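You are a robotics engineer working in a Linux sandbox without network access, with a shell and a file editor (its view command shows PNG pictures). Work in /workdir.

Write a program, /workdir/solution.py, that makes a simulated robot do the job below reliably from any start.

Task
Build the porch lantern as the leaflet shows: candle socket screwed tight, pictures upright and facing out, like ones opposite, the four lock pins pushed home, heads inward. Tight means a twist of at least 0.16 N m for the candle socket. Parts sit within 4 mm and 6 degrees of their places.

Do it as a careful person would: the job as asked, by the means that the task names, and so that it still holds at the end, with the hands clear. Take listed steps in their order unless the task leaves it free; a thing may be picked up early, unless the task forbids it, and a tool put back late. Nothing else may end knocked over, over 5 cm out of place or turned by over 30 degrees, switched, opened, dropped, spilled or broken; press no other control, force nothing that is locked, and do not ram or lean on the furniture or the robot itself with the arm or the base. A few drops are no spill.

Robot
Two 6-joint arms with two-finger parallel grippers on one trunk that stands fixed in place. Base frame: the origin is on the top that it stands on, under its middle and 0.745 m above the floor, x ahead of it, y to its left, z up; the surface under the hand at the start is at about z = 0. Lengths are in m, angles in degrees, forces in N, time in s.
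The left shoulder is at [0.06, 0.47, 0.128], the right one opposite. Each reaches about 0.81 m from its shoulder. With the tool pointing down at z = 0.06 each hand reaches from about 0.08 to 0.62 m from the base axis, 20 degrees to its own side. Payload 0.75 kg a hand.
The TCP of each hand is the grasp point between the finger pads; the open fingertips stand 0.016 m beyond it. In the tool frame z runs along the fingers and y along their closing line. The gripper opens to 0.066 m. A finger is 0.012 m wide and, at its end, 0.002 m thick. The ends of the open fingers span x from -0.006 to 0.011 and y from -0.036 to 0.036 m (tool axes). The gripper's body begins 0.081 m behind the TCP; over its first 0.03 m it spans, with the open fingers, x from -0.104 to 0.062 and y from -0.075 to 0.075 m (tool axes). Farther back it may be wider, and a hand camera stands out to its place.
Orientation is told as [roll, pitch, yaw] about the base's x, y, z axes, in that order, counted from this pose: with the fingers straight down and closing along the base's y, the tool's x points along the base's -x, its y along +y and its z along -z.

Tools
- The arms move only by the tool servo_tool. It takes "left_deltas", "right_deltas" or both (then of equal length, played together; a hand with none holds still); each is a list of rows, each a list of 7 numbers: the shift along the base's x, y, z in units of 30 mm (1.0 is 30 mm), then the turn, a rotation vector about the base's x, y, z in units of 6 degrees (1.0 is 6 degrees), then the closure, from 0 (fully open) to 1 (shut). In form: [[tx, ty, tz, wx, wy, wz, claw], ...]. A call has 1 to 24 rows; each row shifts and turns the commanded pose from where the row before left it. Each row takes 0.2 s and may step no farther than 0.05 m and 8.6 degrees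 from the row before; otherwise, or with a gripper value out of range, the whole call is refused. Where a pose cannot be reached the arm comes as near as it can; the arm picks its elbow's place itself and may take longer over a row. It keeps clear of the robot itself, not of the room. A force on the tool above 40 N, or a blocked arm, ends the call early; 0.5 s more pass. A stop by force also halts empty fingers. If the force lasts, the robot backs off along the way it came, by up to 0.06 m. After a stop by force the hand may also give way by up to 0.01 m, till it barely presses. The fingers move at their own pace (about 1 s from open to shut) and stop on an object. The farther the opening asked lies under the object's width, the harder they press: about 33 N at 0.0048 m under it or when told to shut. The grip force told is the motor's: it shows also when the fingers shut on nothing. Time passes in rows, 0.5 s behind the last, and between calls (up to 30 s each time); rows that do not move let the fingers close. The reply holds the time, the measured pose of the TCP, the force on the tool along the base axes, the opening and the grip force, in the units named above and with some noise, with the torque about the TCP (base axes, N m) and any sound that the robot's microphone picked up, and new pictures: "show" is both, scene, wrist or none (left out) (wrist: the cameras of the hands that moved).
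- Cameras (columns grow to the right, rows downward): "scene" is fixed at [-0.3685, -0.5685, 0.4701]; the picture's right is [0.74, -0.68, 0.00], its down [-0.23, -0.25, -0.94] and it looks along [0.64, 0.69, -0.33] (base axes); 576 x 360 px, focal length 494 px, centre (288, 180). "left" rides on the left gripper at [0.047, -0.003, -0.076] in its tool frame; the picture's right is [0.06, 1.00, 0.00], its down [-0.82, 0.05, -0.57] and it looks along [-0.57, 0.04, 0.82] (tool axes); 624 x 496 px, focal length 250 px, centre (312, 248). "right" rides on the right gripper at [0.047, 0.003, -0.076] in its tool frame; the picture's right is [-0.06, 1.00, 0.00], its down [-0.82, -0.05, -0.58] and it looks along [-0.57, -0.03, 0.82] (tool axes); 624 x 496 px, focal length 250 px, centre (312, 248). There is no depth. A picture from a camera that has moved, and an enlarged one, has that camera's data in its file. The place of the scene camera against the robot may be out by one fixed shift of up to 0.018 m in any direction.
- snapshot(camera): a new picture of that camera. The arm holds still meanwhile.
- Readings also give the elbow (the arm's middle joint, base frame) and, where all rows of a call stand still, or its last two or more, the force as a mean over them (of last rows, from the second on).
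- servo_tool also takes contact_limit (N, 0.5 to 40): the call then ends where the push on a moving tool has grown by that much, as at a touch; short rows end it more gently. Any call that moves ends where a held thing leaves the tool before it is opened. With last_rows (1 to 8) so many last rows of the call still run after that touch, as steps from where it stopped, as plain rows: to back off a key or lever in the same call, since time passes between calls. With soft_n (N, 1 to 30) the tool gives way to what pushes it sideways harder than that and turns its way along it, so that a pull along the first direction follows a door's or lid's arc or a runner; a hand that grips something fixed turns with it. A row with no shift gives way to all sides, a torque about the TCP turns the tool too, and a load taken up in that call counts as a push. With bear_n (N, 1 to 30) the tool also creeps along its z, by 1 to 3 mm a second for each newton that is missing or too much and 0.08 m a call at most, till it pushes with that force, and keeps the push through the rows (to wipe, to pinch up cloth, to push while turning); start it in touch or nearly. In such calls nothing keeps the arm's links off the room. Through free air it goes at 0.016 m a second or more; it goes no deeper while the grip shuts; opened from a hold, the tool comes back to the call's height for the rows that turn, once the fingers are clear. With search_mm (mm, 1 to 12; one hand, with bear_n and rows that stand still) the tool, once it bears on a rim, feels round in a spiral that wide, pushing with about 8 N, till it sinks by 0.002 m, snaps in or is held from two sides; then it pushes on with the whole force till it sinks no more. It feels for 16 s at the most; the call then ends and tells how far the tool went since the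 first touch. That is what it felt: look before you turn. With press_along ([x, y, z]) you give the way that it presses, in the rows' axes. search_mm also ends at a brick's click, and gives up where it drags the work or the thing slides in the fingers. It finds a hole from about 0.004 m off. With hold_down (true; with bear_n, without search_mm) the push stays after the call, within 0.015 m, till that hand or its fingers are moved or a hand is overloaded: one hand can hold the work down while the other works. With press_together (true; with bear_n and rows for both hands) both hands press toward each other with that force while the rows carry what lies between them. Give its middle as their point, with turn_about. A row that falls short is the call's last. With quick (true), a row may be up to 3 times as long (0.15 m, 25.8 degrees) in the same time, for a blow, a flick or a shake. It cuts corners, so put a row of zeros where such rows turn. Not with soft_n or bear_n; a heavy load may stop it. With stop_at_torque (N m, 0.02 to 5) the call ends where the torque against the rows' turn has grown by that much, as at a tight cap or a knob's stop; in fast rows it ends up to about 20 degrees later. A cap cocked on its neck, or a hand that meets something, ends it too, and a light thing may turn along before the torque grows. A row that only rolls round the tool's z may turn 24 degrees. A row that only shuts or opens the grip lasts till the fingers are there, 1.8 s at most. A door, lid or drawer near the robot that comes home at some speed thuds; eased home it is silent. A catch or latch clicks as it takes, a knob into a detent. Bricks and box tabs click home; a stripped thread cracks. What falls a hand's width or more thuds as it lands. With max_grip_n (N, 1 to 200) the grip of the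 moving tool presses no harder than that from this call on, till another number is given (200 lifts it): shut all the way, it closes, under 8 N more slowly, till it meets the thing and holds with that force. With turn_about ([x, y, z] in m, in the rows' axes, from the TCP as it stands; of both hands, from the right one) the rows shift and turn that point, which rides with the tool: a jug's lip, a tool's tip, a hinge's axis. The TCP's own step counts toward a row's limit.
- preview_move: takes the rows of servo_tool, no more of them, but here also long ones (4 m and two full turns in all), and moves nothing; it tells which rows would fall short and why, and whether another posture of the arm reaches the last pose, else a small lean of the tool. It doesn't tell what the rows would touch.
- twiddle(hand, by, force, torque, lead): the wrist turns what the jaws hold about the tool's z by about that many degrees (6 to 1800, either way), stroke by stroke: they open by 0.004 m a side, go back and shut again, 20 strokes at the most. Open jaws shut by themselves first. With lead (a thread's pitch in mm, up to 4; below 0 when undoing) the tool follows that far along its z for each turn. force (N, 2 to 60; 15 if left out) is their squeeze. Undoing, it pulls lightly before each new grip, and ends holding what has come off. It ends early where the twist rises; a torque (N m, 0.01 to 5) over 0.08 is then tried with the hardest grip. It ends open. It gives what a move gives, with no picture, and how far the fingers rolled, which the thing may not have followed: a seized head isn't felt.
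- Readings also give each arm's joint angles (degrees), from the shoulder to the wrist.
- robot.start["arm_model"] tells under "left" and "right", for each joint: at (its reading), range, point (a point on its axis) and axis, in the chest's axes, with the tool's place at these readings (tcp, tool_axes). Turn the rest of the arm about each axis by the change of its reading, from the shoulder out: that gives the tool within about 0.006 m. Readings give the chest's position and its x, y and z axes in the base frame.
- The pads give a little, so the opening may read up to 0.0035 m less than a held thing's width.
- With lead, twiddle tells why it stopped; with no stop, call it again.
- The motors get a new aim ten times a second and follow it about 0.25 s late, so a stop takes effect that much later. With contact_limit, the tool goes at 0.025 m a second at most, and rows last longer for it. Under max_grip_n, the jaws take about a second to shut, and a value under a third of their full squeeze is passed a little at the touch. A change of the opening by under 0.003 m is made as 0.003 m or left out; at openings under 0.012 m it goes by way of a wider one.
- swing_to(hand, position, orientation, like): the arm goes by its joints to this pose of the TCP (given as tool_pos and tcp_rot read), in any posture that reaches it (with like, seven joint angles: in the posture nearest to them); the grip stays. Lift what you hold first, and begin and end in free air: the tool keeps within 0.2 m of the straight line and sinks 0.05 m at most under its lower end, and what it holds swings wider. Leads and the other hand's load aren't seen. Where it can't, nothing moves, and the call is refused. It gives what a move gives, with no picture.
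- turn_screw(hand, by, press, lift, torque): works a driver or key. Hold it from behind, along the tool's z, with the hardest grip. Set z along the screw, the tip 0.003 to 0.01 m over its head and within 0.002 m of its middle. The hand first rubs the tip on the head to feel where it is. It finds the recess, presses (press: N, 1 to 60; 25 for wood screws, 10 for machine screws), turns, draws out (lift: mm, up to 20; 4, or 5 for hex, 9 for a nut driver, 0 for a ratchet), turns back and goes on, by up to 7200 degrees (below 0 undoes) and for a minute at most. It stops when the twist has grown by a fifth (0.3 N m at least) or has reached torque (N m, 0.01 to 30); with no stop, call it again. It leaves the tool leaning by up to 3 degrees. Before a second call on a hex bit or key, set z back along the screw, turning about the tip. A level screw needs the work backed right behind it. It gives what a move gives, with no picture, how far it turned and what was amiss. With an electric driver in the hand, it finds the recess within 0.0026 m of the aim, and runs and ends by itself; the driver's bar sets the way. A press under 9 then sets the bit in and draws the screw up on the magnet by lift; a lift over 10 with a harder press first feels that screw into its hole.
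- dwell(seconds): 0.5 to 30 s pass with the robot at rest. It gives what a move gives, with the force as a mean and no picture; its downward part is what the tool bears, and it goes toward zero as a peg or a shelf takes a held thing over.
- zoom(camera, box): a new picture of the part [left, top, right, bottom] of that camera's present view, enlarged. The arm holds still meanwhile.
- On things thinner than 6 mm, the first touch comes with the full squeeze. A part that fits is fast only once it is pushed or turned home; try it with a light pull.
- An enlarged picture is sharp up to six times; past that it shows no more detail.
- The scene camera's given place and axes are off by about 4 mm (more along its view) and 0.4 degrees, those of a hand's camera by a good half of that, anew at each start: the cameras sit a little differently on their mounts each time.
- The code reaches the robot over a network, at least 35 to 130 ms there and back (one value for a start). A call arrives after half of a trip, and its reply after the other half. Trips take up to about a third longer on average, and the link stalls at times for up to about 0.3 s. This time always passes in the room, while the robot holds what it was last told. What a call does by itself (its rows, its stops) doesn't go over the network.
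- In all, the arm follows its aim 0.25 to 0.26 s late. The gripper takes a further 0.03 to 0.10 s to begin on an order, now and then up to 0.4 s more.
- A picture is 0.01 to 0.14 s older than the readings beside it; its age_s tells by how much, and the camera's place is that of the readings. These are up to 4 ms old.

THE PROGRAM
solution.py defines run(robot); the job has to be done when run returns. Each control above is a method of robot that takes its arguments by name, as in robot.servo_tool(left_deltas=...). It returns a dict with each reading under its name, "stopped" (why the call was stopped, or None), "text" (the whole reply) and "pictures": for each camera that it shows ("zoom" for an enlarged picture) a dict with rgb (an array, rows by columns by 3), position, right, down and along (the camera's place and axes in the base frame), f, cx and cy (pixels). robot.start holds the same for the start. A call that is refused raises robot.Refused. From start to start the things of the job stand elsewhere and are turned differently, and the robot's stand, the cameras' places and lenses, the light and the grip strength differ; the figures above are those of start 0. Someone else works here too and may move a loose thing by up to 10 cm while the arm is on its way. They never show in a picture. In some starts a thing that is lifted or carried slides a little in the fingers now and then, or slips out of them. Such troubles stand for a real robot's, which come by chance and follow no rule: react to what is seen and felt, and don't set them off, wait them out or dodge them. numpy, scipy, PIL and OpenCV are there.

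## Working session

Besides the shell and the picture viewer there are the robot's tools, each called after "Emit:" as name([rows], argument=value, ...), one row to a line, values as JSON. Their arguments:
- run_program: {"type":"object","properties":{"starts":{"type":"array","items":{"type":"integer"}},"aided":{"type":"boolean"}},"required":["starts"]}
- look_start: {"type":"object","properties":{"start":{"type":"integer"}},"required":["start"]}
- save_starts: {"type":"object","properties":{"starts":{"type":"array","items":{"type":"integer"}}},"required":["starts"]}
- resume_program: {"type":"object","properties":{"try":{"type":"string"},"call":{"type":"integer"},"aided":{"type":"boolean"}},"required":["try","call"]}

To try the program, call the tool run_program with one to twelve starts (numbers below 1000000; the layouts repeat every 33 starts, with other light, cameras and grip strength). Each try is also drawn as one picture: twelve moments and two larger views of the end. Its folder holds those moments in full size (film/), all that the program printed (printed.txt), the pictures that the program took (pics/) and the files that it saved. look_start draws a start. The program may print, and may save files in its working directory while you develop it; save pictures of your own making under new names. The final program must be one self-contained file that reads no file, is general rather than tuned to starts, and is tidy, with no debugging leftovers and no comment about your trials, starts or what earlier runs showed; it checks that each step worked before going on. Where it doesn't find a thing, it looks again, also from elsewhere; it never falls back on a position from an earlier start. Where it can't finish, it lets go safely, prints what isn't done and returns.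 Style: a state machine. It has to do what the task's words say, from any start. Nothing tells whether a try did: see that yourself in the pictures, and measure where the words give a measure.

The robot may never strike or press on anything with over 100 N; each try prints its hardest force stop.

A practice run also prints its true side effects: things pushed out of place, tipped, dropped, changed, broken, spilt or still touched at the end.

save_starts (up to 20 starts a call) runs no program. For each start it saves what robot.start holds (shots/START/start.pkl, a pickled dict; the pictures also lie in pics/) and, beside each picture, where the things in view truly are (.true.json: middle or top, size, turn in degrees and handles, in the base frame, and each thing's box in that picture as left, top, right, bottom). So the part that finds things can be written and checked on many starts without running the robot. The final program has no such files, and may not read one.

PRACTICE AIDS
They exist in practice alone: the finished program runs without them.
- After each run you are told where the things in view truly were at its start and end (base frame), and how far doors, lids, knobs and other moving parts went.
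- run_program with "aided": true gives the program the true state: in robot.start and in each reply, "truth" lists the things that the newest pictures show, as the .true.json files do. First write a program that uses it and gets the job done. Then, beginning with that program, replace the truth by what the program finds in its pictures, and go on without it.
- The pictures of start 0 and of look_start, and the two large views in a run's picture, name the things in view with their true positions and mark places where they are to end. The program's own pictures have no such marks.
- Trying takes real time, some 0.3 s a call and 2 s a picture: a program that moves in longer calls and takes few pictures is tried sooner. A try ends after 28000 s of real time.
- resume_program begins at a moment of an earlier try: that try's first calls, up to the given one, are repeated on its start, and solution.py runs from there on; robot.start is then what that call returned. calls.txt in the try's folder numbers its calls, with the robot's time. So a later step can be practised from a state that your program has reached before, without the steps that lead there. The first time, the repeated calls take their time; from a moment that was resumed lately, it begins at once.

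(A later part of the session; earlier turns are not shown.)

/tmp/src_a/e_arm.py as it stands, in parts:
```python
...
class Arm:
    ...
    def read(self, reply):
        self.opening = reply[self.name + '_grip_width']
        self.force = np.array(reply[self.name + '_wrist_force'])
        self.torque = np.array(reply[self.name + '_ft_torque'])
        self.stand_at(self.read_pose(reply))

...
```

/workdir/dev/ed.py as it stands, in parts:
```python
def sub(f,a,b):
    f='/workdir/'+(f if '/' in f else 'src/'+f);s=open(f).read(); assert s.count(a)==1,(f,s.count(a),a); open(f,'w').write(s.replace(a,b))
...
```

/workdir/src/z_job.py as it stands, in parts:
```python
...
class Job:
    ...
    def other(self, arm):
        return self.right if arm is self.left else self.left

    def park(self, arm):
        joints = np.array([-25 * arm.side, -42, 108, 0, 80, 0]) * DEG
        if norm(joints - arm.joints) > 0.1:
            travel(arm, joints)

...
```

```bash
cd /workdir && cat src/z_job.py
```

```text
# ---------------------------------------------------------------- the job

TIGHT = 0.29
TIGHT_WHEN_SLIPPING = 0.23
HOME = 2.5 * MM
NEARLY_HOME = 3.5 * MM
JAMMING = {PANEL: 7.0, SOCKET: 7.0}
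MOST_SETBACKS = 8
MOST_ROUNDS = 150
MOST_WINDING = 8 * 360 * DEG
PLAYS = {SOCKET: spread([0.3, 0.3, 1.5], 0.5), CANDLE: spread([0.5, 0.5, 2], [0.7, 0.7, 5]),
         POST: spread(0.3, [0.5, 0.5, 1.5]), PANEL: spread(0.6, 0.5), FRAME: spread(0.8, 0.4),
         PIN: spread([2, 0.4, 0.4], 3)}
JOSTLED = spread([1, 1, 0.05], [0.05, 0.05, 0.6])


class Job:
    """The state machine. Each state is a method that returns the next state.

    `choose` settles what comes next. A part goes by `approach`, `grasp`, `carry`, `align`, `insert`,
    `press`, `release` and `verify`. A state whose check fails leads to `recover`.
    """

    def __init__(self, robot):
        self.world = World()
        self.link = Link(robot, self.world)
        self.left, self.right = (Arm(self.world, self.link, name) for name in ('left', 'right'))
        self.eyes = Eyes(self.world, self.link)
        add = self.world.add
        self.base, self.frame = add('base', BASE), add('frame', FRAME)
        self.socket, self.candle = add('socket', SOCKET), add('candle', CANDLE)
        self.holder, self.rack = add('post holder', POST_HOLDER), add('panel holder', PANEL_HOLDER)
        self.leaflet = add('leaflet', LEAFLET)
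        self.posts = [add('post', POST) for _ in range(4)]
        self.panels = [add('panel', UNREAD_PANEL) for _ in range(4)]
        self.pins = [add('pin', PIN) for _ in range(4)]
        self.parts = [self.socket, self.candle, *self.posts, *self.panels, self.frame, *self.pins]
        self.post_seats = [post_seat(self.base, corner) for corner in range(4)]
        self.panel_seats, self.frame_seats, self.pin_seats = [], [], []
        self.state, self.move, self.passed, self.finds = 'calibrate', None, set(), []
        self.rounds, self.setbacks, self.wound, self.tries = 0, 0, 0.0, collections.Counter()

    def run(self):
        while self.state:
            try:
                self.state = getattr(self, self.state)()
            except (StepFailed, ValueError) as failure:
                print(f'{self.state}: {failure}')
                self.setbacks += 1
                self.state = 'recover' if self.setbacks < MOST_SETBACKS else 'give_up'

    # ------------------------------------------------------------ helpers

    def other(self, arm):
        return self.right if arm is self.left else self.left

    def park(self, arm):
        joints = np.array([-25 * arm.side, -42, 108, 0, 80, 0]) * DEG
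        if norm(joints - arm.joints) > 0.1:
            travel(arm, joints)

    def free_arm(self, point):
        """The empty hand that is nearest to a point, with the other one out of its way."""
        arm = nearest_arm([arm for arm in self.world.arms if not arm.held], point)
        if not self.other(arm).held:
            self.park(self.other(arm))
        return arm

    def noise(self):
        return min(0.5 * self.setbacks, 2)

    def back_off(self, arm, opening):
        """Opens the fingers and draws the hand back."""
        arm.held = None
        arm.set_opening(min(opening, WIDEST))
        arm.shift(-arm.pose()[:3, 2] * STANDOFF, 6 * MM)

    # ------------------------------------------------------------ getting to know the table

    def calibrate(self):
        """Finds the base and learns from it how the arms truly stand."""
        self.world.floor, self.world.area[1, 0] = TALLEST, 0.52
        self.base.known = False
        for arm in self.world.arms:
            arm.doubt_calibration()
        self.park(self.right)
        for _ in range(8):
            if not self.base.known:
                self.eyes.scan(self.left, [self.base], np.array([0.34, 0.08, 0]))
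        if not self.base.known:
            raise StepFailed('the base was not found')
        album = self.eyes.calibrate(self.left, self.base, 6)
        self.park(self.left)
        album += self.eyes.calibrate(self.right, self.base, 6)
        self.eyes.recalibrate(self.base, album)
        self.passed.add('calibrate')
        return 'survey'

    def survey(self):
        """Looks over the table till every thing is found, first round where a lost one was last."""
        wanted = [body for body in self.world.bodies if not body.known and body is not self.rack]
        if 'survey' in self.passed:
            wanted = [body for body in wanted if body is not self.leaflet]
        self.finds += [body for body in wanted if body not in self.finds
                       and (body.shape in (PIN, FRAME) or body.last_place is not None)]
        self.eyes.times_seen[:] = 0
        for view, side in enumerate([-1] * 3 + [1] * 4 + [-1, -1, 1, 1] * 3):
            missing = [body for body in wanted if not body.known]
            if not missing:
                break
            self.world.floor = min(max(2 * body.shape.half[2] for body in missing) + 0.06, TALLEST)
            focus = missing[0].last_place if view < 5 else None
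            rails = [panel.middle() for panel in self.panels if panel.known]
            if rails and not self.rack.known and view % 3:
                focus = rails[0]
            self.eyes.scan(self.free_arm(np.array([0.3, side, 0]) if focus is None else focus), missing, focus)
            self.fill_holders()
        self.passed.add('survey')
        self.world.floor, self.world.area = 0.0, WORK_AREA
        missing = [body for body in wanted if not body.known and body is not self.leaflet]
        if missing:
            raise StepFailed(f'the {missing[0].name} was not found')
        return 'choose'

    def study_finds(self):
        """Looks at a new find from close by, since a small thing and the turn of a square one are easily mistaken."""
        body, lines = self.finds.pop(), []
        arm = self.free_arm(body.middle())
        self.passed.discard(body)
        for _ in range(4 if body.known else 0):
            self.eyes.aim(arm, body.corners(), [body], unlike=lines, steep=0.65)
            lines.append(self.eyes.line_of_sight(arm.camera, body.corners()))
            if body in self.eyes.look(arm.camera, [body], margin=0.03):
                if not (body.twins and self.eyes.orient(body)) and (len(lines) > 1 or tilt_of(body.pose()) < 3 * DEG):
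                    break
            elif len(lines) > 1 and self.setbacks < 3:
                body.lose()
                raise StepFailed(f'what seemed to be the {body.name} is none')
        return 'choose'

    def seek(self):
        """Looks for a thing that the pictures no longer show where it was, with the hands kept high."""
        body = min(self.doubted(), key=lambda one: one.parent is not None)
        body.agreement = TRUSTED
        if body.parent is None and body in self.parts:
            body.lose()
        elif body.parent is None:
            self.world.floor = TALLEST
            for arm in self.world.arms:
                self.park(arm)
            if not self.eyes.relocate(self.free_arm(body.middle()), body) and (body.load() or body is self.base):
                body.miss()
                raise StepFailed(f'the {body.name} was not found again')
        else:
            self.find_again(body)
        return 'choose'

    def find_again(self, body):
        """Looks for a part in its holder or seat, where it seemed to be and then where it was laid."""
        for body.local in (body.local, body.laid):
            body.loosen(body.slack)
            if self.examine(body, self.free_arm(body.middle()), 2):
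                if body.seat and body is not self.socket:
                    body.fast = body.seat.shortfall(body) < NEARLY_HOME
                return
        body.lose()

    def doubted(self):
        return [body for body in self.world.bodies if body.known and body.agreement < DOUBTED
                and body not in (self.left.held, self.right.held)]

    def fill_holders(self):
        """A found holder tells where its posts are, and the panels where their holder is."""
        if self.holder.known and 'posts' not in self.passed:
            self.passed.add('posts')
            for post, place in zip(self.posts, POST_PLACES):
                post.put(self.holder, self.holder.pose() @ pose(place * MM), IN_HOLDER / 4, IN_HOLDER)
                post.sunk = POST_FOOT * MM
                post.doubt_among(QUARTERS)
        if all(panel.known for panel in self.panels) and not self.rack.known:
            self.place_rack(np.array([apply(panel.pose(), UP * PANEL_HEIGHT * MM) for panel in self.panels]))

    def place_rack(self, rails):
        """Sets the panels' holder under their top rails; a rail that is out of line is sought anew."""
        across = np.linalg.svd(rails[:, :2] - rails[:, :2].mean(0))[2][0]
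        normals = np.array([panel.pose()[:2, 1] for panel in self.panels])
        normal = np.sign(normals @ across) @ normals
        where = pose(rails.mean(0) * (1, 1, 0), rot_z(np.arctan2(-normal[0], normal[1])))
        tops = np.array(sorted(apply(inverse(where), rails)[:, :2] / MM, key=lambda top: top[1]))
        if np.abs(tops - np.c_[np.zeros(4), RACK_SLOTS]).max() > 18:
            self.panels[norm(rails - np.median(rails, axis=0), axis=1).argmax()].known = False
            return
        self.rack.put(None, where, spread([7, 5, 0.3], [0.1, 0.1, 2.5]), SHOVED)
        for panel, slot, top in zip(self.panels, RACK_SLOTS, tops):
            lean = np.clip((slot - top[1]) / PANEL_HEIGHT, -3 * DEG, 3 * DEG)
            panel.put(self.rack, where @ pose(np.array([0, slot, RACK_FLOOR]) * MM, rot_x(lean)), IN_RACK)
            panel.sunk = 18 * MM

    def study_posts(self):
        """Looks at the posts' heads from three sides for their grooves and holes."""
        posts, arm, lines = self.holder.load(), self.free_arm(self.holder.middle()), []
        for _ in range(3):
            heads = np.vstack([apply(post.pose(), box(12, 12, 110, POST_TOP) * MM) for post in posts])
            self.eyes.aim(arm, heads, posts, (0.16, 0.26), lines, steep=0.65)
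            self.eyes.look(arm.camera, [self.holder, *posts], heads)
            for post in posts:
                self.eyes.orient(post)
            lines.append(self.eyes.line_of_sight(arm.camera, heads))
        if not all(post.votes.any() for post in posts):
            raise StepFailed('the grooves of the posts were not made out')
        return 'choose'

    def study_panels(self):
        """Reads the panels' pictures, and settles their sides by the way the frame is best put on."""
        for attempt in range(12):
            unread = [panel for panel in self.panels if not panel.kind]
            if not unread:
                break
            panel = unread[attempt % len(unread)]
            likely = next((other.pose()[:3, 1] for other in self.panels if other.kind), panel.middle())
            turned_away = (panel.pose()[:3, 1] @ likely < 0) != (attempt % 3 == 2)
            where, arm = panel.pose() @ pose(rotation=rot_z(np.pi * turned_away)), self.free_arm(panel.middle())
            self.eyes.aim(arm, apply(where, OVER_MOTIF[::7]), distances=(0.2, 0.34), steep=0.85, front=-where[:3, 1])
            self.eyes.look(arm.camera, [self.rack, *unread], np.vstack([panel.corners() for panel in self.panels]))
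            for panel in unread:
                self.eyes.identify(panel)
        kinds = collections.Counter(panel.kind for panel in self.panels)
        if kinds['maple'] != 2 or kinds['pine'] != 2:
            for panel in self.panels:
                if kinds[panel.kind] > 2:
                    panel.kind, panel.shape = None, UNREAD_PANEL
            raise StepFailed('the pictures on the panels were not made out')
        posts = [seat.body for seat in self.post_seats]
        quarter = min((0, 1), key=lambda first: Planner(
            self.world, [self.frame], [frame_seat(self.base, posts, first + half) for half in (0, 2)]).best()[0])
        self.frame_seats = [frame_seat(self.base, posts, quarter + half) for half in (0, 2)]
        self.panel_seats = [panel_seat(self.base, posts, (quarter + side) % 4) for side in range(4)]
        self.pin_seats = [pin_seat(post) for post in posts]
        return 'choose'

    # ------------------------------------------------------------ settling what comes next

    def next_step(self):
        """The parts and the seats of the first step of the leaflet that is not done."""
        maples, pines = ([panel for panel in self.panels if panel.kind in (kind, None)] for kind in ('maple', 'pine'))
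        steps = [([self.socket], socket_seats(self.base)), ([self.candle], candle_seats(self.socket)),
                 (self.posts, self.post_seats), (maples, self.panel_seats[::2]), (pines, self.panel_seats[1::2]),
                 ([self.frame], self.frame_seats), (self.pins, self.pin_seats)]
        for parts, seats in steps:
            bodies = [body for body in parts if not body.seat]
            if bodies:
                return bodies, [seat for seat in seats if not seat.body]
        return [], []

    def room_making_move(self):
        """A move that clears the place where the lantern is to stand, or draws a far base there."""
        small = [self.socket, self.candle, *self.pins]
        for body in (*small, self.base):
            if body in self.passed or body.seat or self.tries[body] == 3 or self.socket.seat and body not in self.pins:
                continue
            self.tries[body] += 1
            goal = self.base.pose() if self.socket.seat else \
                building_place(self.world, self.base, small if body in small else [])
            future = [(blend(self.base.pose(), goal, share), BASE) for share in (0.5, 1)]
            if body in self.pins:
                move = plan_clearing(self.world, body, future + [(goal, LANTERN)], self.parts[:-4])
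            elif np.allclose(goal, self.base.pose()):
                move = None
            elif body in small:
                move = plan_clearing(self.world, body, future, [])
            else:
                move = Planner(self.world, [body], [Seat(None, goal)]).best()[1]
            if move:
                return move
            self.passed.add(body)
        return None

    def choose(self):
        """Settles which part comes next, and with which hand and grip."""
        self.rounds += 1
        if self.rounds > MOST_ROUNDS:
            return 'give_up'
        if 'calibrate' not in self.passed:
            return 'calibrate'
        self.world.floor = 0.0
        if self.doubted():
            return 'seek'
        if 'survey' not in self.passed or not all(body.known for body in (self.base, self.holder, *self.parts)):
            return 'survey'
        if self.finds:
            return 'study_finds'
        bodies, seats = self.next_step()
        started = [body for body in self.parts if body.seat and not body.fast]
        held = [arm.held for arm in self.world.arms if arm.held]
        self.move = None if held or started else self.room_making_move()
< truncated lines 296-355 >
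..., body.local, body.sunk, body.slack) if body.sunk else None
        take_in_hand(body, arm, grip)
        if body is self.base:
            return 'drag'
        if body.seat:
            return 'screw' if body is self.socket else 'press'
        if giver.held:
            self.back_off(giver, giver.grip.wide)
            self.park(giver)
            self.eyes.look(arm.camera, [body])
            return 'choose'
        self.eyes.look(arm.camera, [body])
        arm.shift((body.pose()[:3, 2] if body.sunk else UP) * (body.sunk + HOVER))
        body.sunk = 0.0
        body.loosen(body.slack / 16)
        self.eyes.look(arm.camera, [body])
        return 'carry'

    def drag(self):
        """Slides the base over the table by its stud, with the finger tips resting on it."""
        self.move.arm.shift((self.move.seat.home() - self.base.pose())[:3, 3] * (1, 1, 0) - 1.5 * MM * UP)
        self.passed.add(self.base)
        return 'release'

    def carry(self):
        """Takes the part to just before its seat, or to where the other hand is to take it."""
        body, arm, seat = self.move.body, self.move.arm, self.move.seat
        self.park(self.other(arm))
        travel(arm, arm.joints_for((seat.home() if self.move.then else seat.waiting()) @ inverse(body.local)))
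        body.loosen(body.slack / 36)
        if not self.move.then:
            return 'align' if seat.mates else 'press'
        for camera in (arm.camera, self.eyes.scene):
            self.eyes.look(camera, [body])
        self.move = self.move.then
        return 'approach'

    # ------------------------------------------------------------ putting it in

    def tool_goal(self, gap):
        """The tool's pose that brings the held part to a gap before its first touch."""
        return self.move.seat.path(gap) @ inverse(self.move.body.local)

    def sight(self, cameras):
        """Measures the held part against its mates, as a whole and where they are to meet."""
        body, seat = self.move.body, self.move.seat
        pairs = np.stack([apply(body.pose(), seat.keys), seat.targets()], axis=1)
        for camera in cameras:
            self.eyes.look(camera, [body, *seat.mates], np.vstack([body.corners(), *pairs]), 0.02)
            for pair in pairs:
                if norm(seat.doubt(body)) > 0.4 * seat.play:
                    self.eyes.look(camera, [body, *seat.mates], pair, 0.02)

    def sight_from_aside(self, limits):
        """Lets the other hand look from new sides, once for each limit that the doubt is over, in plays."""
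        body, arm, seat = self.move.body, self.move.arm, self.move.seat
        for limit in limits:
            doubt, observer = seat.doubt(body), self.other(arm)
            if norm(doubt) > limit * seat.play:
                points = np.vstack([apply(body.pose(), seat.keys), seat.targets()])
                points = np.vstack([points + offset for offset in box(8, 8, -4, 12) * MM])
                future = arm.solids(arm.joints_for(self.tool_goal(self.move.short - seat.depth)))
                self.eyes.aim(observer, points, unlike=[doubt / norm(doubt)], extra=future, steep=0.4)
                self.sight([observer.camera])
        if self.base.agreement < DOUBTED + 0.1:
            self.base.miss()
            raise StepFailed('the base is not where it was')
        if norm(seat.doubt(body)) > 3 * seat.play:
            raise StepFailed(f'the pictures do not tell where the {body.name} is')

    def align(self):
        """Measures the part against its seat, by its own hand's camera and from the side."""
        self.sight([self.move.arm.camera, self.eyes.scene])
        self.sight_from_aside((0.55, 0.55, 1.3, 1.3))
        return 'insert'

    def feed(self, gap, step, way=None, **options):
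        """Moves the held part along its seat's way to a gap; gives what is left of that way."""
        body, seat, goal = self.move.body, self.move.seat, self.tool_goal(gap)
        keys = apply(goal @ body.local, seat.keys if seat.mates else [(0, 0, 0)])
        return self.move.arm.advance(goal, keys, seat.heading() if way is None else way, step,
                                     most=JAMMING.get(body.shape, np.inf), **options)

    def insert(self):
        """Starts the part in its seat, and feels whether it goes in."""
        body, arm, seat = self.move.body, self.move.arm, self.move.seat
        if body.shape is PIN:
            self.feed(HOVER / 2, 2 * MM, -UP)
        elif seat.lead_in and self.feed(seat.lead_in - 5 * MM, 2.5 * MM) > 2.5 * MM or self.feed(10 * MM, 3 * MM) > 4 * MM:
            raise StepFailed(f'the {body.name} met something on its way in')
        self.sight([arm.camera])
        if norm(seat.doubt(body)) > seat.play:
            self.sight([self.other(arm).camera])
        self.sight_from_aside((1.5, 1.5))
        reach = min(seat.depth - self.move.short, 7 * MM)
        if reach - self.feed(-reach, 1.8 * MM, guided=reach - 3 * MM) < min(3.5 * MM, seat.depth / 4):
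            raise StepFailed(f'the {body.name} did not go in')
        body.seat, seat.body = seat, body
        return 'screw' if body is self.socket else 'press'

    def press(self):
        """Moves the part on till it is home, or as near to that as the hand can go.

        A panel outside its grooves would fall over, so it is let go only if it went in freely and shows there.
        """
        body, arm, seat, short = self.move.body, self.move.arm, self.move.seat, self.move.short
        beyond = 0.0 if short else 4 * MM if seat.parent and seat.way[2] else 1.5 * MM
        left = self.feed(short - seat.depth - beyond, 5 * MM, guided=np.inf, patience=8 * MM)
        if body.shape is PANEL:
            cameras = (arm.camera, self.other(arm).camera, self.eyes.scene)
            if left > 20 * MM or not any(body in self.eyes.look(camera, [body, *seat.mates]) for camera in cameras):
                body.unseat()
                raise StepFailed('the panel does not run in its grooves')
        return 'release'

    def pinch(self):
        """Squeezes a pin home between its head and the far side of the tenon."""
        pin, arm, grip = self.move.body, self.move.arm, self.move.grip
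        self.reach_in()
        arm.close_along(grip.width + 2 * MM, PINCHED, pin.seat.heading() * (grip.width - PINCHED) / 2)
        arm.set_opening(0)
        out = arm.opening + 1.2 * MM - PINCHED
        out, doubt = (max(out, 0), 0.5) if out > -1.5 * MM else (pin.seat.shortfall(pin) / 2, 8)
        pin.put(pin.seat.parent, pin.seat.home() @ pose((-out, 0, 0)), spread([doubt, 0.5, 0.5], 2), PLAYS[PIN])
        self.back_off(arm, arm.opening + SPARE)
        return 'verify'

    def screw(self):
        """Turns the socket by one stroke, and presses on it so that the base does not turn along."""
        arm, tight = self.move.arm, False
        if tilt_of(arm.pose() @ inverse(self.move.grip.pose)) > 4 * DEG:
            self.wound += 90 * DEG
            return 'regrip'
        end = arm.joints[5] + Room(arm, [self.base]).free_roll(1, self.move.grip.wide)
        self.wound += max(end - arm.joints[5], 90 * DEG)
        for _ in range(6):
            arm.bear_down(9 * MM)
            if end - arm.joints[5] < 4 * DEG or not arm.roll(end - arm.joints[5], 5 * DEG, stop_at_torque=0.1):
                break
            tight = self.tighten(end)
            if tight:
                break
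        self.base.loosen(spread([1, 1, 0], [0, 0, 2]))
        return 'release' if tight else 'regrip'

    def tighten(self, end):
        """Turns on in small steps while the socket resists; True once the twist is high, or stays fairly high."""
        arm, twists = self.move.arm, []
        arm.bear_down(9 * MM)
        for _ in range(int((end - arm.joints[5]) / (2 * DEG))):
            arm.roll(2 * DEG, 1.1 * DEG)
            twists.append(arm.twist())
            if twists[-1] > TIGHT or len(twists) > 7 and np.median(twists[-5:]) > TIGHT_WHEN_SLIPPING:
                return True
            if len(twists) > 4 and max(twists[-3:]) < 0.12:
                break
        return False

    def regrip(self):
        """Lets go of the socket and turns the hand back for the next stroke."""
        arm, grip = self.move.arm, self.move.grip
        self.let_go(grip.wide)
        if self.wound > MOST_WINDING:
            self.socket.unseat()
            self.socket.sunk, self.wound = 8 * MM, 0.0
            raise StepFailed('the socket does not come tight')
        arm.roll(Room(arm, [self.base]).free_roll(-1, grip.wide), 8 * DEG)
        self.eyes.look(arm.camera, [self.socket, self.base])
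        spin = yaw_of(inverse(self.socket.pose()) @ arm.pose() @ inverse(grip.pose))
        self.socket.put(self.base, self.socket.pose() @ pose(rotation=rot_z(spin)), PLAYS[SOCKET])
        return 'grasp'

    def let_go(self, opening):
        """Leaves the part in its seat or on the table."""
        body, arm, seat = self.move.body, self.move.arm, self.move.seat
        where = body.pose()
        arm.relax()
        if body.seat:
            out = max(seat.shortfall(body), 0) if body.shape in (PIN, SOCKET) else 0
            body.put(seat.parent, seat.home() @ pose(-seat.way * out), PLAYS[body.shape])
            self.base.loosen(JOSTLED)
        else:
            resting = pose(where[:3, 3] * (1, 1, 0), rot_z(yaw_of(where)))
            body.put(None, resting, spread([1.5, 1.5, 0.3], [0.2, 0.2, 20 if arm.grip.skew else 5]), SHOVED)
        self.back_off(arm, opening)

    def release(self):
        """Lets go; how far in the part has come is then left to the pictures."""
        body, seat = self.move.body, self.move.seat
        out = max(seat.shortfall(body), 0) if body.shape is not PIN else 0
        self.let_go(self.move.grip.loose)
        if body.seat:
            body.loosen(spread(np.abs(seat.way) * (3 + out / MM / 2), 0))
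        return 'verify'

    # ------------------------------------------------------------ checking

    def examine(self, body, arm, first_view=0):
        """Looks at a part, also from new places, till it is clear how it sits; False if it does not show.

        A look from above or from afar tells the height poorly, so a part that seems off is looked at again.
        """
        seen, lines, seat = False, [], body.seat
        for view in range(first_view, 4):
            if view > 1:
                self.eyes.aim(arm, body.corners(), [body], unlike=lines, steep=0.5)
            camera = self.eyes.scene if view == 1 else arm.camera
            seen |= body in self.eyes.look(camera, [body, self.base], body.corners(), 0.03)
            lines.append(self.eyes.line_of_sight(arm.camera, body.corners()))
            if seen and (not seat or seat.depth_doubt(body) < MM):
                if not seat or view > 1 or not seat.way[2] or abs(seat.shortfall(body)) < HOME:
                    break
                body.loosen(spread([0, 0, 3], 0))
        if seat and seat.shortfall(body) < -5 * MM:
            body.put(seat.parent, seat.home(), PLAYS[body.shape])
            return False
        return seen

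    def verify(self):
        """Checks that the part sits where it should; else it is pressed again, or taken out."""
        body, seat = self.move.body, self.move.body.seat
        if not self.examine(body, self.move.arm):
            body.miss()
            raise StepFailed(f'the {body.name} is not where it was left')
        if seat:
            out = seat.shortfall(body)
            if out > seat.depth - 2 * MM:
                body.unseat()
                body.sunk = max(seat.depth + seat.lead_in - out, 0) * abs(seat.way[2])
                raise StepFailed(f'the {body.name} is not in its seat')
            body.fast = out < HOME
            if body.fast:
                self.setbacks = 0
            elif not self.move.short:
                raise StepFailed(f'the {body.name} stands {out / MM:.0f} mm out')
        return 'choose'

    def inspect(self):
        """Looks the finished lantern over, and takes the hands away."""
        arm = self.free_arm(self.base.middle())
        for pin in self.pins:
            pin.loosen(PLAYS[PIN])
        heads = np.vstack([pin.corners() for pin in self.pins])
        self.eyes.aim(arm, heads, self.pins, (0.2, 0.35), steep=0.9)
        self.eyes.look(arm.camera, [self.frame, *self.pins])
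        for pin in self.pins:
            pin.fast = pin.seat.shortfall(pin) < NEARLY_HOME
        if not all(pin.fast for pin in self.pins):
            raise StepFailed('a pin has come out again')
        return 'finish'

    # ------------------------------------------------------------ when a step fails

    def recover(self):
        """Frees a held part from its seat, or the hand from a seated part, for a new try."""
        if self.move and not self.move.body.known:
            self.guess_fall(self.move.body, self.move.seat)
        for arm in self.world.arms:
            arm.anchor()
            body, seat = arm.held, self.move and self.move.seat
            if body and (body.seat or body is self.base):
                self.let_go(arm.grip.loose)
            elif body:
                body.loosen(body.slack / 9)
                if seat and seat.mates and norm(seat.across() @ difference(seat.home(), body.pose())[:3]) < 0.03:
                    way_out = seat.depth + seat.lead_in + 12 * MM - seat.shortfall(body)
                    if way_out > -HOVER:
                        arm.shift(-seat.heading() * max(way_out, 5 * MM))
        return 'choose'

    def guess_fall(self, body, seat):
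        """A part that slipped right over its holder or its seat is first sought there."""
        def over(where):
            return norm((where - body.pose())[:2, 3]) < 12 * MM
        if body.origin and over(body.origin[0].pose() @ body.origin[1]):
            holder, local, body.sunk, slack = body.origin
            body.put(holder, holder.pose() @ local, slack)
        elif seat and seat.mates and over(seat.home()):
            body.put(seat.parent, seat.home(), PLAYS[body.shape] + spread(np.abs(seat.way) * 8, 0))
            body.seat, seat.body = seat, body
        body.agreement, self.move = 0.0, None

    def give_up(self):
        """Sets down what a hand still holds."""
        for arm in self.world.arms:
            with contextlib.suppress(StepFailed):
                if arm.held and not arm.held.seat and arm.held is not self.base:
                    set_down(arm)
            with contextlib.suppress(StepFailed):
                if arm.held:
                    self.back_off(arm, arm.grip.wide)
        return 'finish'

    def finish(self):
        for arm in self.world.arms:
            with contextlib.suppress(StepFailed):
                self.park(arm)
        undone = [body.name for body in self.parts if not body.fast]
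        print('Not in place: ' + ', '.join(undone) if undone else 'The lantern is built.')
        return None


def run(robot):
    Job(robot).run()
```

```bash
cd /workdir && cat src/e_arm.py
```

```text
# ---------------------------------------------------------------- the arms

WIDEST = 0.066
PLAY = np.array([0.16, 0.40, 0.37, 0.15, 0.17, 0.10]) * DEG
BACKLASH = 9 * MM
MOST_STEERING = 14 * MM
FELT_FORCE = 3.0
JOINT_OFFSETS = np.diag((np.array([1.5, 1.5, 1.5, 4, 3, 4]) * DEG) ** 2)
SHOULDER_MOUNT = spread(6, 0.3)
CAMERA_MOUNT = spread(2.5, 0.25)
STRAY = spread(0.4, 0.14)


def camera_pose(data):
    left, _, right = np.linalg.svd(np.array([data['right'], data['down'], data['along']]).T)
    return pose(data['position'], left @ right)


class Arm:
    """One arm: its calibration, its readings and its moves. Joint angles are as they are read."""

    def __init__(self, world, link, name):
        self.world, self.link, self.name = world, link, name
        self.side = 1 if name == 'left' else -1
        self.nominal = pose((0.06, self.side * 0.47, 0.128))
        self.shoulder = Node(world, None, self.nominal, SHOULDER_MOUNT)
        self.linkage = Linkage(world, self.shoulder, JOINT_OFFSETS)
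        self.tool = Node(world, self.linkage, np.eye(4), STRAY)
        start = link.robot.start
        self.mount = inverse(self.read_pose(start)) @ camera_pose(start['pictures'][name])
        self.camera = Camera(world, name, self.tool, self.mount, CAMERA_MOUNT, start['pictures'][name])
        self.command = inverse(self.nominal) @ self.read_pose(start)
        self.closure, self.sag = 0.0, np.zeros(6)
        self.held, self.grip, self.way, self.pushes = None, None, np.zeros(3), []
        self.read(start)
        world.arms.append(self)

    @property
    def joints(self):
        return self.linkage.readings

    def doubt_calibration(self):
        self.shoulder.forget(SHOULDER_MOUNT)
        self.linkage.forget(JOINT_OFFSETS)
        self.tool.forget(STRAY)
        self.camera.forget(CAMERA_MOUNT)
        self.shoulder.local, self.camera.local = self.nominal, self.mount

    def read_pose(self, reply):
        rotation = Rotation.from_euler('xyz', reply[self.name + '_tcp_rot'], degrees=True)
        return pose(reply[self.name + '_tool_pos'], rotation.as_matrix() @ TOOL_DOWN)

    def read(self, reply):
        self.opening = reply[self.name + '_grip_width']
        self.force = np.array(reply[self.name + '_wrist_force'])
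        self.torque = np.array(reply[self.name + '_ft_torque'])
        self.stand_at(self.read_pose(reply))

    def stand_at(self, read_pose):
        self.set_joints(solve_joints(inverse(self.nominal) @ read_pose))

    def set_joints(self, joints):
        self.tool.fade(np.exp(-norm(joints - self.joints) / 0.8), STRAY)
        self.linkage.readings = joints

    def pose(self):
        return self.tool.pose()

    def pose_at(self, joints):
        return self.shoulder.local @ forward(joints + self.linkage.offsets) @ self.tool.local

    def joints_for(self, tool):
        wanted = inverse(self.shoulder.local) @ tool @ inverse(self.tool.local)
        return solve_joints(wanted) - self.linkage.offsets

    def room(self, joints):
        """How far the joints are from their nearest limit; negative beyond it."""
        bend = np.maximum(joints[..., 2] + min(self.linkage.offsets[2], 0) - CRANK, 0)
        wrist = np.sqrt(UPPER ** 2 + FOREARM ** 2 + 2 * UPPER * FOREARM * np.cos(bend))
        return np.minimum(np.minimum(joints - JOINT_LOW, JOINT_HIGH - joints).min(-1), (STRETCH - wrist) / 0.1)

    def solids(self, joints=None, opening=None):
        joints = self.joints if joints is None else joints
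        upper, fore, tool = (self.shoulder.local @ link
                             for link in links(joints + self.linkage.offsets))
        tool = tool @ self.tool.local
        fingers = finger_poses(self.opening if opening is None else opening)
        return [(tool @ finger, FINGER) for finger in fingers] + \
            [(tool, PALM), (fore, FOREARM_LINK), (upper, UPPER_LINK)]

    def row(self, aim):
        """The servo row that takes the commanded pose to an aim; shifts count in 0.1 mm."""
        joints = solve_joints(aim)
        if ((joints < JOINT_STOPS[0]) | (joints > JOINT_STOPS[1])).any():
            aim = forward(np.clip(joints, *JOINT_STOPS))
        shift = (aim[:3, 3] - self.command[:3, 3]).round(4)
        rotation = turn_vector(aim[:3, :3] @ self.command[:3, :3].T)
        self.command = pose(self.command[:3, 3] + shift, aim[:3, :3])
        return [float(value) for value in (*shift / 0.03, *rotation / (6 * DEG), self.closure)]

    def rows(self, aims, pace):
        """Rows through joint aims, none longer than the pace allows."""
        rows, last = [], solve_joints(self.command)
        for aim in np.clip(aims, *JOINT_STOPS):
            step = difference(forward(last), forward(aim))
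            count = int(max(norm(step[:3]) / pace, norm(step[3:]) / (pace * 3),
                            np.abs(aim - last).max() / (pace * 3.5))) + 1
            rows += [self.row(forward(last + (aim - last) * (k + 1) / count)) for k in range(count)]
            last = aim
        return rows

    def send(self, rows, **options):
        """Plays servo rows; gives the reason if they were stopped."""
        for first in range(0, len(rows), 24):
            reply = self.link.call('servo_tool', **{self.name + '_deltas': rows[first:first + 24]},
                                   **options)
            if reply['stopped']:
                self.command = forward(self.joints - self.sag)
                return reply['stopped']
            if 'out of reach' in reply['text']:
                self.anchor()
                return 'out of reach'
        return None

    def follow(self, path, pace=0.03, free=True, **options):
        """Moves through joint angles, leading each joint by its sag and its friction.

        In free air the miss at the end corrects the estimate of the sag.
        """
        aims, last, lead, self.way = [], self.joints, np.zeros(6), np.zeros(3)
        for joints in path:
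            moving = np.abs(joints - last) > 0.02 * DEG
            lead = np.where(moving, PLAY * np.sign(joints - last), lead)
            last = np.where(moving, joints, last)
            aims.append(joints + lead - self.sag)
        stopped = self.send(self.rows(aims + aims[-1:], pace), **options)
        if free and not stopped:
            miss = np.clip(self.joints - path[-1], -0.6 * DEG, 0.6 * DEG)
            self.sag = np.clip(self.sag + 0.5 * miss * (lead != 0), -1.2 * DEG, 1.2 * DEG)
        return stopped

    def anchor(self):
        """Sets the commanded pose anew, to the one that keeps the tool where it is."""
        joints = np.clip(self.joints - self.sag, *JOINT_STOPS)
        read = self.nominal @ forward(joints)
        angles = Rotation.from_matrix(read[:3, :3] @ TOOL_DOWN).as_euler('xyz', degrees=True)
        with contextlib.suppress(Refusal):
            self.link.call('swing_to', hand=self.name, position=read[:3, 3].tolist(), orientation=angles.tolist())
            self.command = forward(joints)

    def advance(self, goal, points, way, step, guided=0.0, patience=10 * MM, most=np.inf):
        """Moves along a way in short steps and steers points that ride on the tool towards their goals.

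        Over the last stretch, which is `guided` by the work, small misses are let be. Gives what is left of
        the way, once the tool is there, or has met a force in the last `patience` of its command, or pushes
        by `most` harder than it did when it set out along this way.
        """
        riding, sent, lefts, steered = apply(inverse(goal), points), [0.0], [], np.zeros(3)
        takeup, self.pushes = (0.0, self.pushes) if way @ self.way > 0.8 else (BACKLASH, [])
        self.way = way

        def stalled():
            forces = self.pushes[-len(sent):]
            pushing = forces[-1] - np.interp(sent[-1] - patience, sent, forces) > FELT_FORCE
            stretch = patience if pushing else 2 * patience
            progress = np.interp(sent[-1] - stretch, sent, lefts) - lefts[-1]
            return sent[-1] - takeup > stretch and progress < 0.15 * stretch

        while True:
            places = apply(self.pose(), riding)
            miss = (points - places).mean(0)
            left = miss @ way
            lefts.append(left)
            self.pushes.append(-self.force @ way)
            jammed = len(self.pushes) > 9 and min(self.pushes[-2:]) > max(np.median(self.pushes[3:8]), FELT_FORCE) + most
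            if left < min(step / 3, 1.2 * MM) or jammed or stalled():
                return left
            rotation = shortened(turn_vector(goal @ inverse(self.pose())), (0.25 if left > guided else 1.5) * DEG)
            rotation = limited(0.6 * rotation, 4 * DEG)
            aside = shortened(miss - left * way, 0 if left > guided else 1.5 * MM)
            steering = limited(steered + limited(0.7 * aside, 5 * MM), MOST_STEERING) - steered
            shift, steered = steering + way * min(step, max(left, 1.5 * MM)), 0.95 * (steered + steering)
            sent.append(sent[-1] + shift @ way)
            shift += np.cross(rotation, self.pose()[:3, 3] - places.mean(0))
            aim = pose(self.command[:3, 3] + shift, turn(rotation) @ self.command[:3, :3])
            if self.send([self.row(aim), self.row(aim)]):
                return left

    def shift(self, offset, step=5 * MM):
        """Moves the tool, and what it holds, straight by an offset, with little drift to the sides."""
        goal = pose(offset) @ self.pose()
        point = goal @ self.held.local if self.held else goal
        return self.advance(goal, point[None, :3, 3], offset / norm(offset), step, patience=20 * MM)

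    def relax(self):
        """Takes back what the command lies beyond the tool."""
        self.follow([self.joints], free=False)

    def bear_down(self, depth):
        """Lowers the command under the tool, which then presses with about a newton for each millimetre."""
        self.relax()
        aim = raised(self.command, -depth)
        self.send([self.row(blend(self.command, aim, 0.5)), self.row(aim)])

    def roll(self, angle, step, **options):
        """Turns the last joint alone, keeping the push of the others."""
        count = int(abs(angle) / step) + 1
        rows = [self.row(self.command @ pose(rotation=rot_z(angle / count))) for _ in range(count)]
        return self.send(rows, **options)

    def twist(self):
        """The torque with which the work resists a turn about the tool's z, as a mean of readings."""
        readings = []
        for _ in range(3):
            self.send([self.row(self.command)] * 2)
            readings.append(-self.torque @ self.pose()[:3, 2])
        return np.mean(readings)

    def close_along(self, wide, narrow, offset):
        """Closes the fingers from one opening to another while the tool shifts."""
        self.set_opening(wide)
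        start, count, rows = self.command, int((wide - narrow) / (3.2 * MM)) + 1, []
        for share in np.arange(1, count + 1) / count:
            self.closure = float(1 - (wide + (narrow - wide) * share) / WIDEST)
            rows += [self.row(pose(offset * share) @ start) for _ in range(2)]
        self.send(rows)

    def set_opening(self, opening, **options):
        self.closure = float(np.clip(1 - opening / WIDEST, 0, 1))
        rows = [[0.0] * 6 + [self.closure]] * 3
        self.link.call('servo_tool', **{self.name + '_deltas': rows}, **options)


class Link:
    """The calls to the robot; each reply brings the arms' readings up to date."""

    def __init__(self, robot, world):
        self.robot, self.world = robot, world

    def call(self, name, **arguments):
        try:
            reply = getattr(self.robot, name)(**arguments)
        except self.robot.Refused as refusal:
            raise Refusal(f'{name} was refused: {refusal}') from refusal
        for arm in self.world.arms:
            if arm.name + '_tool_pos' in reply:
                arm.read(reply)
        for arm in self.world.arms:
            if arm.held and arm.opening < arm.grip.width - 3 * MM:
                body, arm.held = arm.held, None
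                body.lose()
                raise StepFailed(f'the {body.name} slipped out of the {arm.name} hand')
        return reply
```

```bash
cd /workdir && python - <<'EOF'
exec(open('dev/ed.py').read())
sub('z_job', """        arm, tight = self.move.arm, False
""", """        arm, tight = self.move.arm, False
        self.park(self.other(arm))
""")
EOF
cat dev/ed.py; grep -n -A4 "def screw" src/z_job.py; sed -n 294,357p src/z_job.py
```

```text
def sub(f,a,b):
    f='/workdir/'+(f if '/' in f else 'src/'+f);s=open(f).read(); assert s.count(a)==1,(f,s.count(a),a); open(f,'w').write(s.replace(a,b))
def between(f,a,b,new):
    f='/workdir/'+(f if '/' in f else 'src/'+f);s=open(f).read(); assert s.count(a)==1,(f,s.count(a),a); i=s.index(a);j=s.index(b,i+1) if b else len(s); open(f,'w').write(s[:i]+new+s[j:])
482:    def screw(self):
483-        """Turns the socket by one stroke, and presses on it so that the base does not turn along."""
484-        arm, tight = self.move.arm, False
485-        if tilt_of(arm.pose() @ inverse(self.move.grip.pose)) > 4 * DEG:
486-            self.wound += 90 * DEG
        held = [arm.held for arm in self.world.arms if arm.held]
        self.move = None if held or started else self.room_making_move()
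        if self.move:
            return 'approach'
        if started:
            seat = started[0].seat
            self.move = Planner(self.world, started[:1], [seat], self.noise()).finish(seat, seat.shortfall(started[0]))
        elif not bodies:
            return 'inspect'
        elif bodies[0].shape is POST and not all(post.votes.any() for post in self.holder.load()):
            return 'study_posts'
        elif bodies[0] in self.panels and not self.panel_seats:
            return 'study_panels'
        else:
            strays = [] if held else [body for body in bodies if body.last_place is not None]
            self.move = strays and plan_move(self.world, strays, seats, self.noise()) \
                or plan_move(self.world, held or bodies, seats, self.noise())
        if not self.move:
            for body in started or bodies:
                body.agreement = 0.0
            raise StepFailed(f'no grip brings the {(started or bodies)[0].name} to its place')
        return 'carry' if held else 'approach'

    # ------------------------------------------------------------ taking a part

    def approach(self):
        """Brings the open hand to the part, and looks at it twice on the way."""
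        body, arm, grip = self.move.body, self.move.arm, self.move.grip
        if self.other(arm).held is not body:
            self.park(self.other(arm))
        arm.set_opening(grip.wide)
        for back in (70 * MM, STANDOFF):
            before = body.pose()
            joints = arm.joints_for(drawn_back(before @ grip.pose, back))
            if back > STANDOFF and Room(arm).clearance(joints) < 10 * MM:
                continue
            travel(arm, joints)
            if not any(body in self.eyes.look(arm.camera, [body], margin=margin) for margin in (0.025, 0.08)):
                body.miss()
                raise StepFailed(f'the {body.name} is not where it was')
            if body.twins and self.eyes.orient(body) or norm(difference(before, body.pose())[:3]) > 12 * MM:
                raise StepFailed(f'the {body.name} does not stand as planned')
        return 'pinch' if isinstance(grip, Pinch) else 'grasp'

    def reach_in(self):
        """Moves the open fingers round the part."""
        arm, goal = self.move.arm, self.move.body.pose() @ self.move.grip.pose
        if arm.advance(goal, apply(goal, [PINCH]), goal[:3, 2], 3.5 * MM, patience=12 * MM, most=12) > 3 * MM:
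            arm.shift(-goal[:3, 2] * STANDOFF)
            raise StepFailed(f'the fingers did not get round the {self.move.body.name}')

    def grasp(self):
        """Closes the fingers on the part and takes it from where it is."""
        body, arm, grip = self.move.body, self.move.arm, self.move.grip
        body.failures[arm, grip] += 1
        self.reach_in()
        arm.set_opening(0)
        if not -3 * MM < arm.opening - grip.width < grip.skew + 0.6 * MM:
            self.back_off(arm, grip.wide)
            raise StepFailed(f'the fingers did not close on the {body.name}')
        giver = self.other(arm)
        body.origin = (body.parent, body.local, body.sunk, body.slack) if body.sunk else None
        take_in_hand(body, arm, grip)
        if body is self.base:Traceback (most recent call last):
  File "<stdin>", line 2, in <module>
  File "<string>", line 2, in sub
FileNotFoundError: [Errno 2] No such file or directory: '/workdir/src/z_job'
```

```bash
cd /workdir && python - <<'EOF'
exec(open('dev/ed.py').read())
sub('z_job.py', """        arm, tight = self.move.arm, False
""", """        arm, tight = self.move.arm, False
        self.park(self.other(arm))
""")
EOF
grep -n -A4 "def screw" src/z_job.py; rm -f dev/extra.py; dev/build.sh; cp -r src /tmp/src_039; cat dev/dbg.py; (OMP_NUM_THREADS=1 timeout 500 python dev/sim.py "[8]" > /tmp/s8.txt 2>&1 &  OMP_NUM_THREADS=1 timeout 500 python dev/sim.py "[10]" > /tmp/s10.txt 2>&1; wait); tail -5 /tmp/s8.txt /tmp/s10.txt
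```

```text
482:    def screw(self):
483-        """Turns the socket by one stroke, and presses on it so that the base does not turn along."""
484-        arm, tight = self.move.arm, False
485-        self.park(self.other(arm))
486-        if tilt_of(arm.pose() @ inverse(self.move.grip.pose)) > 4 * DEG:
['calibrate', 'survey', 'study_finds', 'seek', 'study_posts', 'study_panels', 'choose', 'approach', 'grasp', 'drag', 'carry', 'align', 'insert', 'press', 'pinch', 'screw', 'regrip', 'release', 'verify', 'inspect', 'recover', 'give_up', 'finish']


# ================= dev harness =================
import pickle,io,os,time,traceback,sys
cv2.setNumThreads(1)
np.set_printoptions(precision=2,suppress=True,linewidth=200)
G=globals();D=dict(n=0,pic=0,job=None,truth=None,t=0,t0=time.time())
class Pk(pickle.Pickler):
    def persistent_id(s,o):
        if isinstance(o,(Shape,Pattern)) or (isinstance(o,type) and G.get(o.__name__) is o):
            for k,v in G.items():
                if v is o: return k
            for k,v in enumerate(PATTERNS):
                if v is o: return 'PATTERNS[%d]'%k
                if v.shape is o: return 'PATTERNS[%d].shape'%k
        if isinstance(o,Picture): return 'None'
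        if isinstance(o,Grip):
            for sh,gs in GRIPS.items():
                if o in gs: return 'GRIPS[%s][%d]'%(s.persistent_id(sh),gs.index(o))
        if o is D.get('robot',D): return 'D.get("robot")'
class Up(pickle.Unpickler):
    def persistent_load(s,k): return eval(k,G)
def dump(o,f):
    with open(f,'wb') as h: Pk(h).dump(o)
def undump(f): return Up(open(f,'rb')).load()
def log(*a):
    if D.get('robot') is None: return print(f"[{D['n']} p{D['pic']}]",*a,flush=True)
    with open('log.txt','a') as h: print(f"[{D['n']} p{D['pic']} {D['t']:.0f}s]",*a,file=h)
def say(*a): log(*a);print(f"[{D['n']} {D['t']:.0f}s]",*a,flush=True)
def six(v): return np.r_[v[:3]*1e3,v[3:]/DEG].round(1)
def nm(b): return b.name.replace(' ','')+(str([x for x in b.world.bodies if x.name==b.name].index(b)) if b.name in('post','panel','pin') else '')
def wrap(cls,name):
    old=getattr(cls,name)
    def deco(f): setattr(cls,name,lambda *a,**k: f(old,*a,**k))
    return deco
def overlay(p):
    if not hasattr(p,'im'): p.im=cv2.resize((255*(p.rgb[:,:,::-1]/255.)**.75).astype(np.uint8),None,fx=1.5,fy=1.5,interpolation=cv2.INTER_CUBIC)
    return p.im
def show(im,fit,s=1.5):
    for u,n,m in zip(fit.samples.pixels,fit.samples.normals,fit.matches):
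        t=np.array([n[1],-n[0]])*1.5;a,b=((u-t+.5)*s-.5)*16,((u+t+.5)*s-.5)*16
        cv2.line(im,tuple(a.astype(int)),tuple(b.astype(int)),(0 if fit.good else 255,int(255*min(1,2*m)),int(255*min(1,2-2*m))),1,cv2.LINE_AA,4)
@wrap(Link,'call')
def _(old,s,name,**k):
    D['n']+=1;r=old(s,name,**k);D['t']=r.get('time',D['t']);D['reply']=r
    if r.get('truth'): D['truth']=r['truth']
    if r['stopped']: log('STOPPED',name,r['stopped'])
    snd=[l for l in r['text'].split('\n') if l.strip() and not l.startswith(('left_','right_','time','chest','stopped','left joints allow','right joints allow')) and 'stops so far' not in l and name not in('zoom','snapshot')]
    if snd: log(snd)
    return r
@wrap(Eyes,'shoot')
def _(old,s,*a,**k):
    p=old(s,*a,**k)
    if p is not None:
        D['pic']+=1;p.id=D['pic'];ok,enc=cv2.imencode('.png',p.rgb)
        dump((s.world,p.camera,dict(f=p.focal,cx=p.centre[0]+.5,cy=p.centre[1]+.5),enc),f'w{p.id:03d}.pkl');cv2.imwrite(f'o{p.id:03d}.jpg',overlay(p))
    return p
@wrap(World,'fit')
def _(old,s,p,b,*a,**k):
    e=inverse(p.camera.pose())@b.pose();f=old(s,p,b,*a,**k)
    if f:
        D.setdefault('fits',[]).append(f"{'G' if k.get('load') else ''}{nm(b)} {f.count} {f.support:.2f} s{f.surprise:.1f}{'' if f.good else ' BAD'} {norm((f.relative-e)[:3]@np.r_[f.samples.points.mean(0),1])*1e3:.1f}")
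        if not D.get('inm'): log(p.camera.name,'fit',D['fits'].pop())
        if not k.get('load'): show(overlay(p),f)
        if hasattr(p,'id'): cv2.imwrite(f'o{p.id:03d}.jpg',overlay(p))
    return f
@wrap(World,'measure')
def _(old,s,p,*a,**k):
    D['inm']=1;D['fits']=[];r=old(s,p,*a,**k);D['inm']=0;log(f'o{getattr(p,"id",0):03d}',p.camera.name,'z%.1f'%(p.focal/p.camera.lens.focal),'|'.join(D['fits']));return r
@wrap(World,'track')
def _(old,s,p,b,*a):
    n=len(D.setdefault('fits',[]));r=old(s,p,b,*a)
    if r[1]: D['fits'][-1]+=' JUMP'
    else: del D['fits'][n+1:]
    return r
def reload_pic(f):
    w,cam,d,enc=undump(f);d['rgb']=cv2.imdecode(enc,1);return w,Picture(d,cam)
def report(job):
    for a in job.world.arms: log(a.name,'off',a.linkage.offsets/DEG,'sh',six(difference(a.nominal,a.shoulder.local)),'cam',six(difference(a.mount,a.camera.local)))
    log('; '.join(f"{nm(b)} {(b.middle()*1e3).round().astype(int)} {yaw_of(b.pose())/DEG:.0f}" if b.known else nm(b)+' ???' for b in job.world.bodies))
@wrap(Arm,'follow')
def _(old,s,path,*a,**k):
    s.lastlead=np.sign(path[-1]-([s.joints]+[p for p in path if p is not path[-1]])[-1])*k.get('free',True);r=old(s,path,*a,**k);s.lastlead=np.zeros(6);g=s.pose_at(path[-1]);rp=D['reply']
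    log(' mv',s.name[0],len(path),'' if k.get('free',True) else 'C','at',(s.pose()[:3,3]*1e3).round(1),'miss',((s.pose()-g)[:3,3]*1e3).round(1),(turn_vector(s.pose()@inverse(g))/DEG).round(1),'F',rp[s.name+'_wrist_force'],'Mz',rp[s.name+'_ft_torque'][2],'w',round(s.opening*1e3,1),'eq',((s.joints-path[-1])/DEG).round(1).tolist(),'sag',(s.sag/DEG).round(1).tolist());return r
@wrap(Arm,'advance')
def _(old,s,goal,points,way,*a,**k):
    D['adv']=(s,apply(inverse(goal),points),points,way,[]);r=old(s,goal,points,way,*a,**k);o=D.pop('adv')[4]
    log(' adv',s.name[0],'left %.1f'%(r*1e3),'(lat|left|F)',' '.join(o),'rot',(turn_vector(s.pose()@inverse(goal))/DEG).round(1),'w',round(s.opening*1e3,1));return r
@wrap(Arm,'send')
def _(old,s,rows,**k):
    q0=s.joints;r=old(s,rows,**k)
    if 'adv' in D:
        _,ri,pt,way,o=D['adv'];e=pt-apply(s.pose(),ri);l=e@way;o.append('%.1f|%.1f|%.0f'%(norm(e-np.outer(l,way),axis=1).max()*1e3,l.mean()*1e3,-np.array(D['reply'][s.name+'_wrist_force'])@way))
    elif not r:
        with open('moves.txt','a') as h: print(s.side,int(bool(s.held)),len(rows),*np.r_[q0,s.joints,solve_joints(s.command),getattr(s,'lastlead',np.zeros(6))].round(5),file=h)
    return r
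@wrap(Arm,'set_opening')
def _(old,s,o,**k):
    a=s.pose();r=old(s,o,**k);log(' grip',s.name[0],round(o*1e3,1),'->',round(s.opening*1e3,1),D['reply'][s.name+'_gripper_force'],'shift',((s.pose()-a)[:3,3]*1e3).round(1));return r
def dm(m): return f"{nm(m.body)} {m.arm.name} grip{GRIPS[m.body.shape].index(m.grip) if m.grip in GRIPS[m.body.shape] else ''} lean{m.grip.lean} {(m.grip.pose[:3,3]*1e3).round()} -> {m.seat and (m.seat.home()[:3,3]*1e3).round()} short{m.short*1e3:.0f}"+(' THEN '+dm(m.then) if m.then else '')
@wrap(Planner,'best')
def _(old,s,*a,**k):
    t=time.process_time();r=old(s,*a,**k)
    if not D.get('quiet'): log('PLAN %.1f'%r[0],r[1] and dm(r[1]),'%.0fs'%(time.process_time()-t))
    return r
@wrap(Seat,'doubt')
def _(old,s,b):
    r=old(s,b);log(' doubt %.2f'%(norm(r)*1e3),'miss',((apply(b.pose(),s.keys)-s.targets())*1e3).round(1).tolist() if s.mates else '','inhand',six(difference(inverse(D['job'].move.grip.pose),b.local)));return r
DEFAULTS=dict(move=None,failures=0,setbacks=0,strokes=0)
@wrap(Arm,'twist')
def _(old,s):
    r=old(s);log(' twist %.3f j6 %.1f'%(r,s.joints[5]/DEG));return r
def upgrade(job):
    job.setbacks=0
    if 'PATCH' in G: PATCH(job)
@wrap(Job,'verify')
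def _(old,s):
    b=s.move.body
    try: return old(s)
    finally:
        if b.seat: log('SEATED',nm(b),six(difference(b.seat.home(),b.pose())),'dd %.2f'%(b.seat.depth_doubt(b)*1e3),'fast',b.fast,'base',(s.base.pose()[:2,3]*1e3).round(1),'%.1f'%(yaw_of(s.base.pose())/DEG))
@wrap(Job,'feed')
def _(old,s,*a,**k):
    r=old(s,*a,**k)
    if s.move.seat.mates and s.state=='insert' and k.get('guided'): s.move.seat.doubt(s.move.body)
    return r
@wrap(Job,'survey')
def _(old,s):
    try: return old(s)
    finally: report(s)
def run(robot):
    D['robot']=robot
    if RESUME:
        job,D['n'],D['pic']=undump(RESUME);job.link.robot=robot;upgrade(job)
    else: job=Job(robot)
    D['job']=job
    for name in STATES:
        @wrap(Job,name)
        def _(old,s,*a,name=name):
            if not a:
                dump((s,D['n'],D['pic']),f"s{D['n']:04d}_{name}.pkl");log('==',name,f"real {time.time()-D['t0']:.0f} cpu {time.process_time():.0f}")
                if name=='approach': log('MOVE',dm(s.move))
                if STOP(s,name): raise KeyboardInterrupt
            try: return old(s,*a)
            except StepFailed as e: log('FAILED',name,e);raise
            except ValueError: log('FAILED',traceback.format_exc());raise
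    try: job.run()
    except KeyboardInterrupt: pass
    except Exception: log(traceback.format_exc());say(' '.join(l.strip() for l in traceback.format_exc().split('\n') if '^' not in l and '~' not in l)[-400:])
    report(job);dump((job,D['n'],D['pic']),'end.pkl');say(f"END {job.state} real {time.time()-D['t0']:.0f} cpu {time.process_time():.0f}")
tail: option used in invalid context -- 5
```

```bash
cd /workdir && tail -n 4 /tmp/s8.txt | cut -c1-300; echo; tail -n 4 /tmp/s10.txt | cut -c1-300; ls runs | tail -n 14; df -h /workdir | tail -n 1
```

```text
8 OK ?pin3 socket:l0 candle:l16 post0:l16 post2:l0 post1:l0 post3:l0 panel0:r30> panel0:l-40 panel2:r-16> panel2:l45 panel1:r45> panel1:l-24 panel3:r30> panel3:l56 frame:l0 pin0:l-16s12 pin0:l24P pin1:l8s12 pin1:l8P pin2:l0s12 pin2:l0P pin3:l8s12 pin3:l0P | 1079 calls 168s 121MB

10 OK socket:r0T socket:l0 candle:l0 post1:l16 post0:l0 post2:l0 post3:l0 panel0:r30> panel0:l-40 panel2:r-16> panel2:l45 panel1:r30> panel1:l-40 panel3:r30> panel3:l56 frame:l0 pin3:l16s12 pin3:l24P pin1:l8s12 pin1:l0P pin0:l8s12 pin0:l0P pin2:l-8s17 pin2:l0P | 1139 calls 173s 121MB
036_start98
037_start0
038_start0
038_start1
038_start13
038_start15
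038_start19
038_start20
038_start25
038_start30
038_start4
038_start5
038_start6
038_start9
/dev/vda        252G   14G   68G  18% /
```

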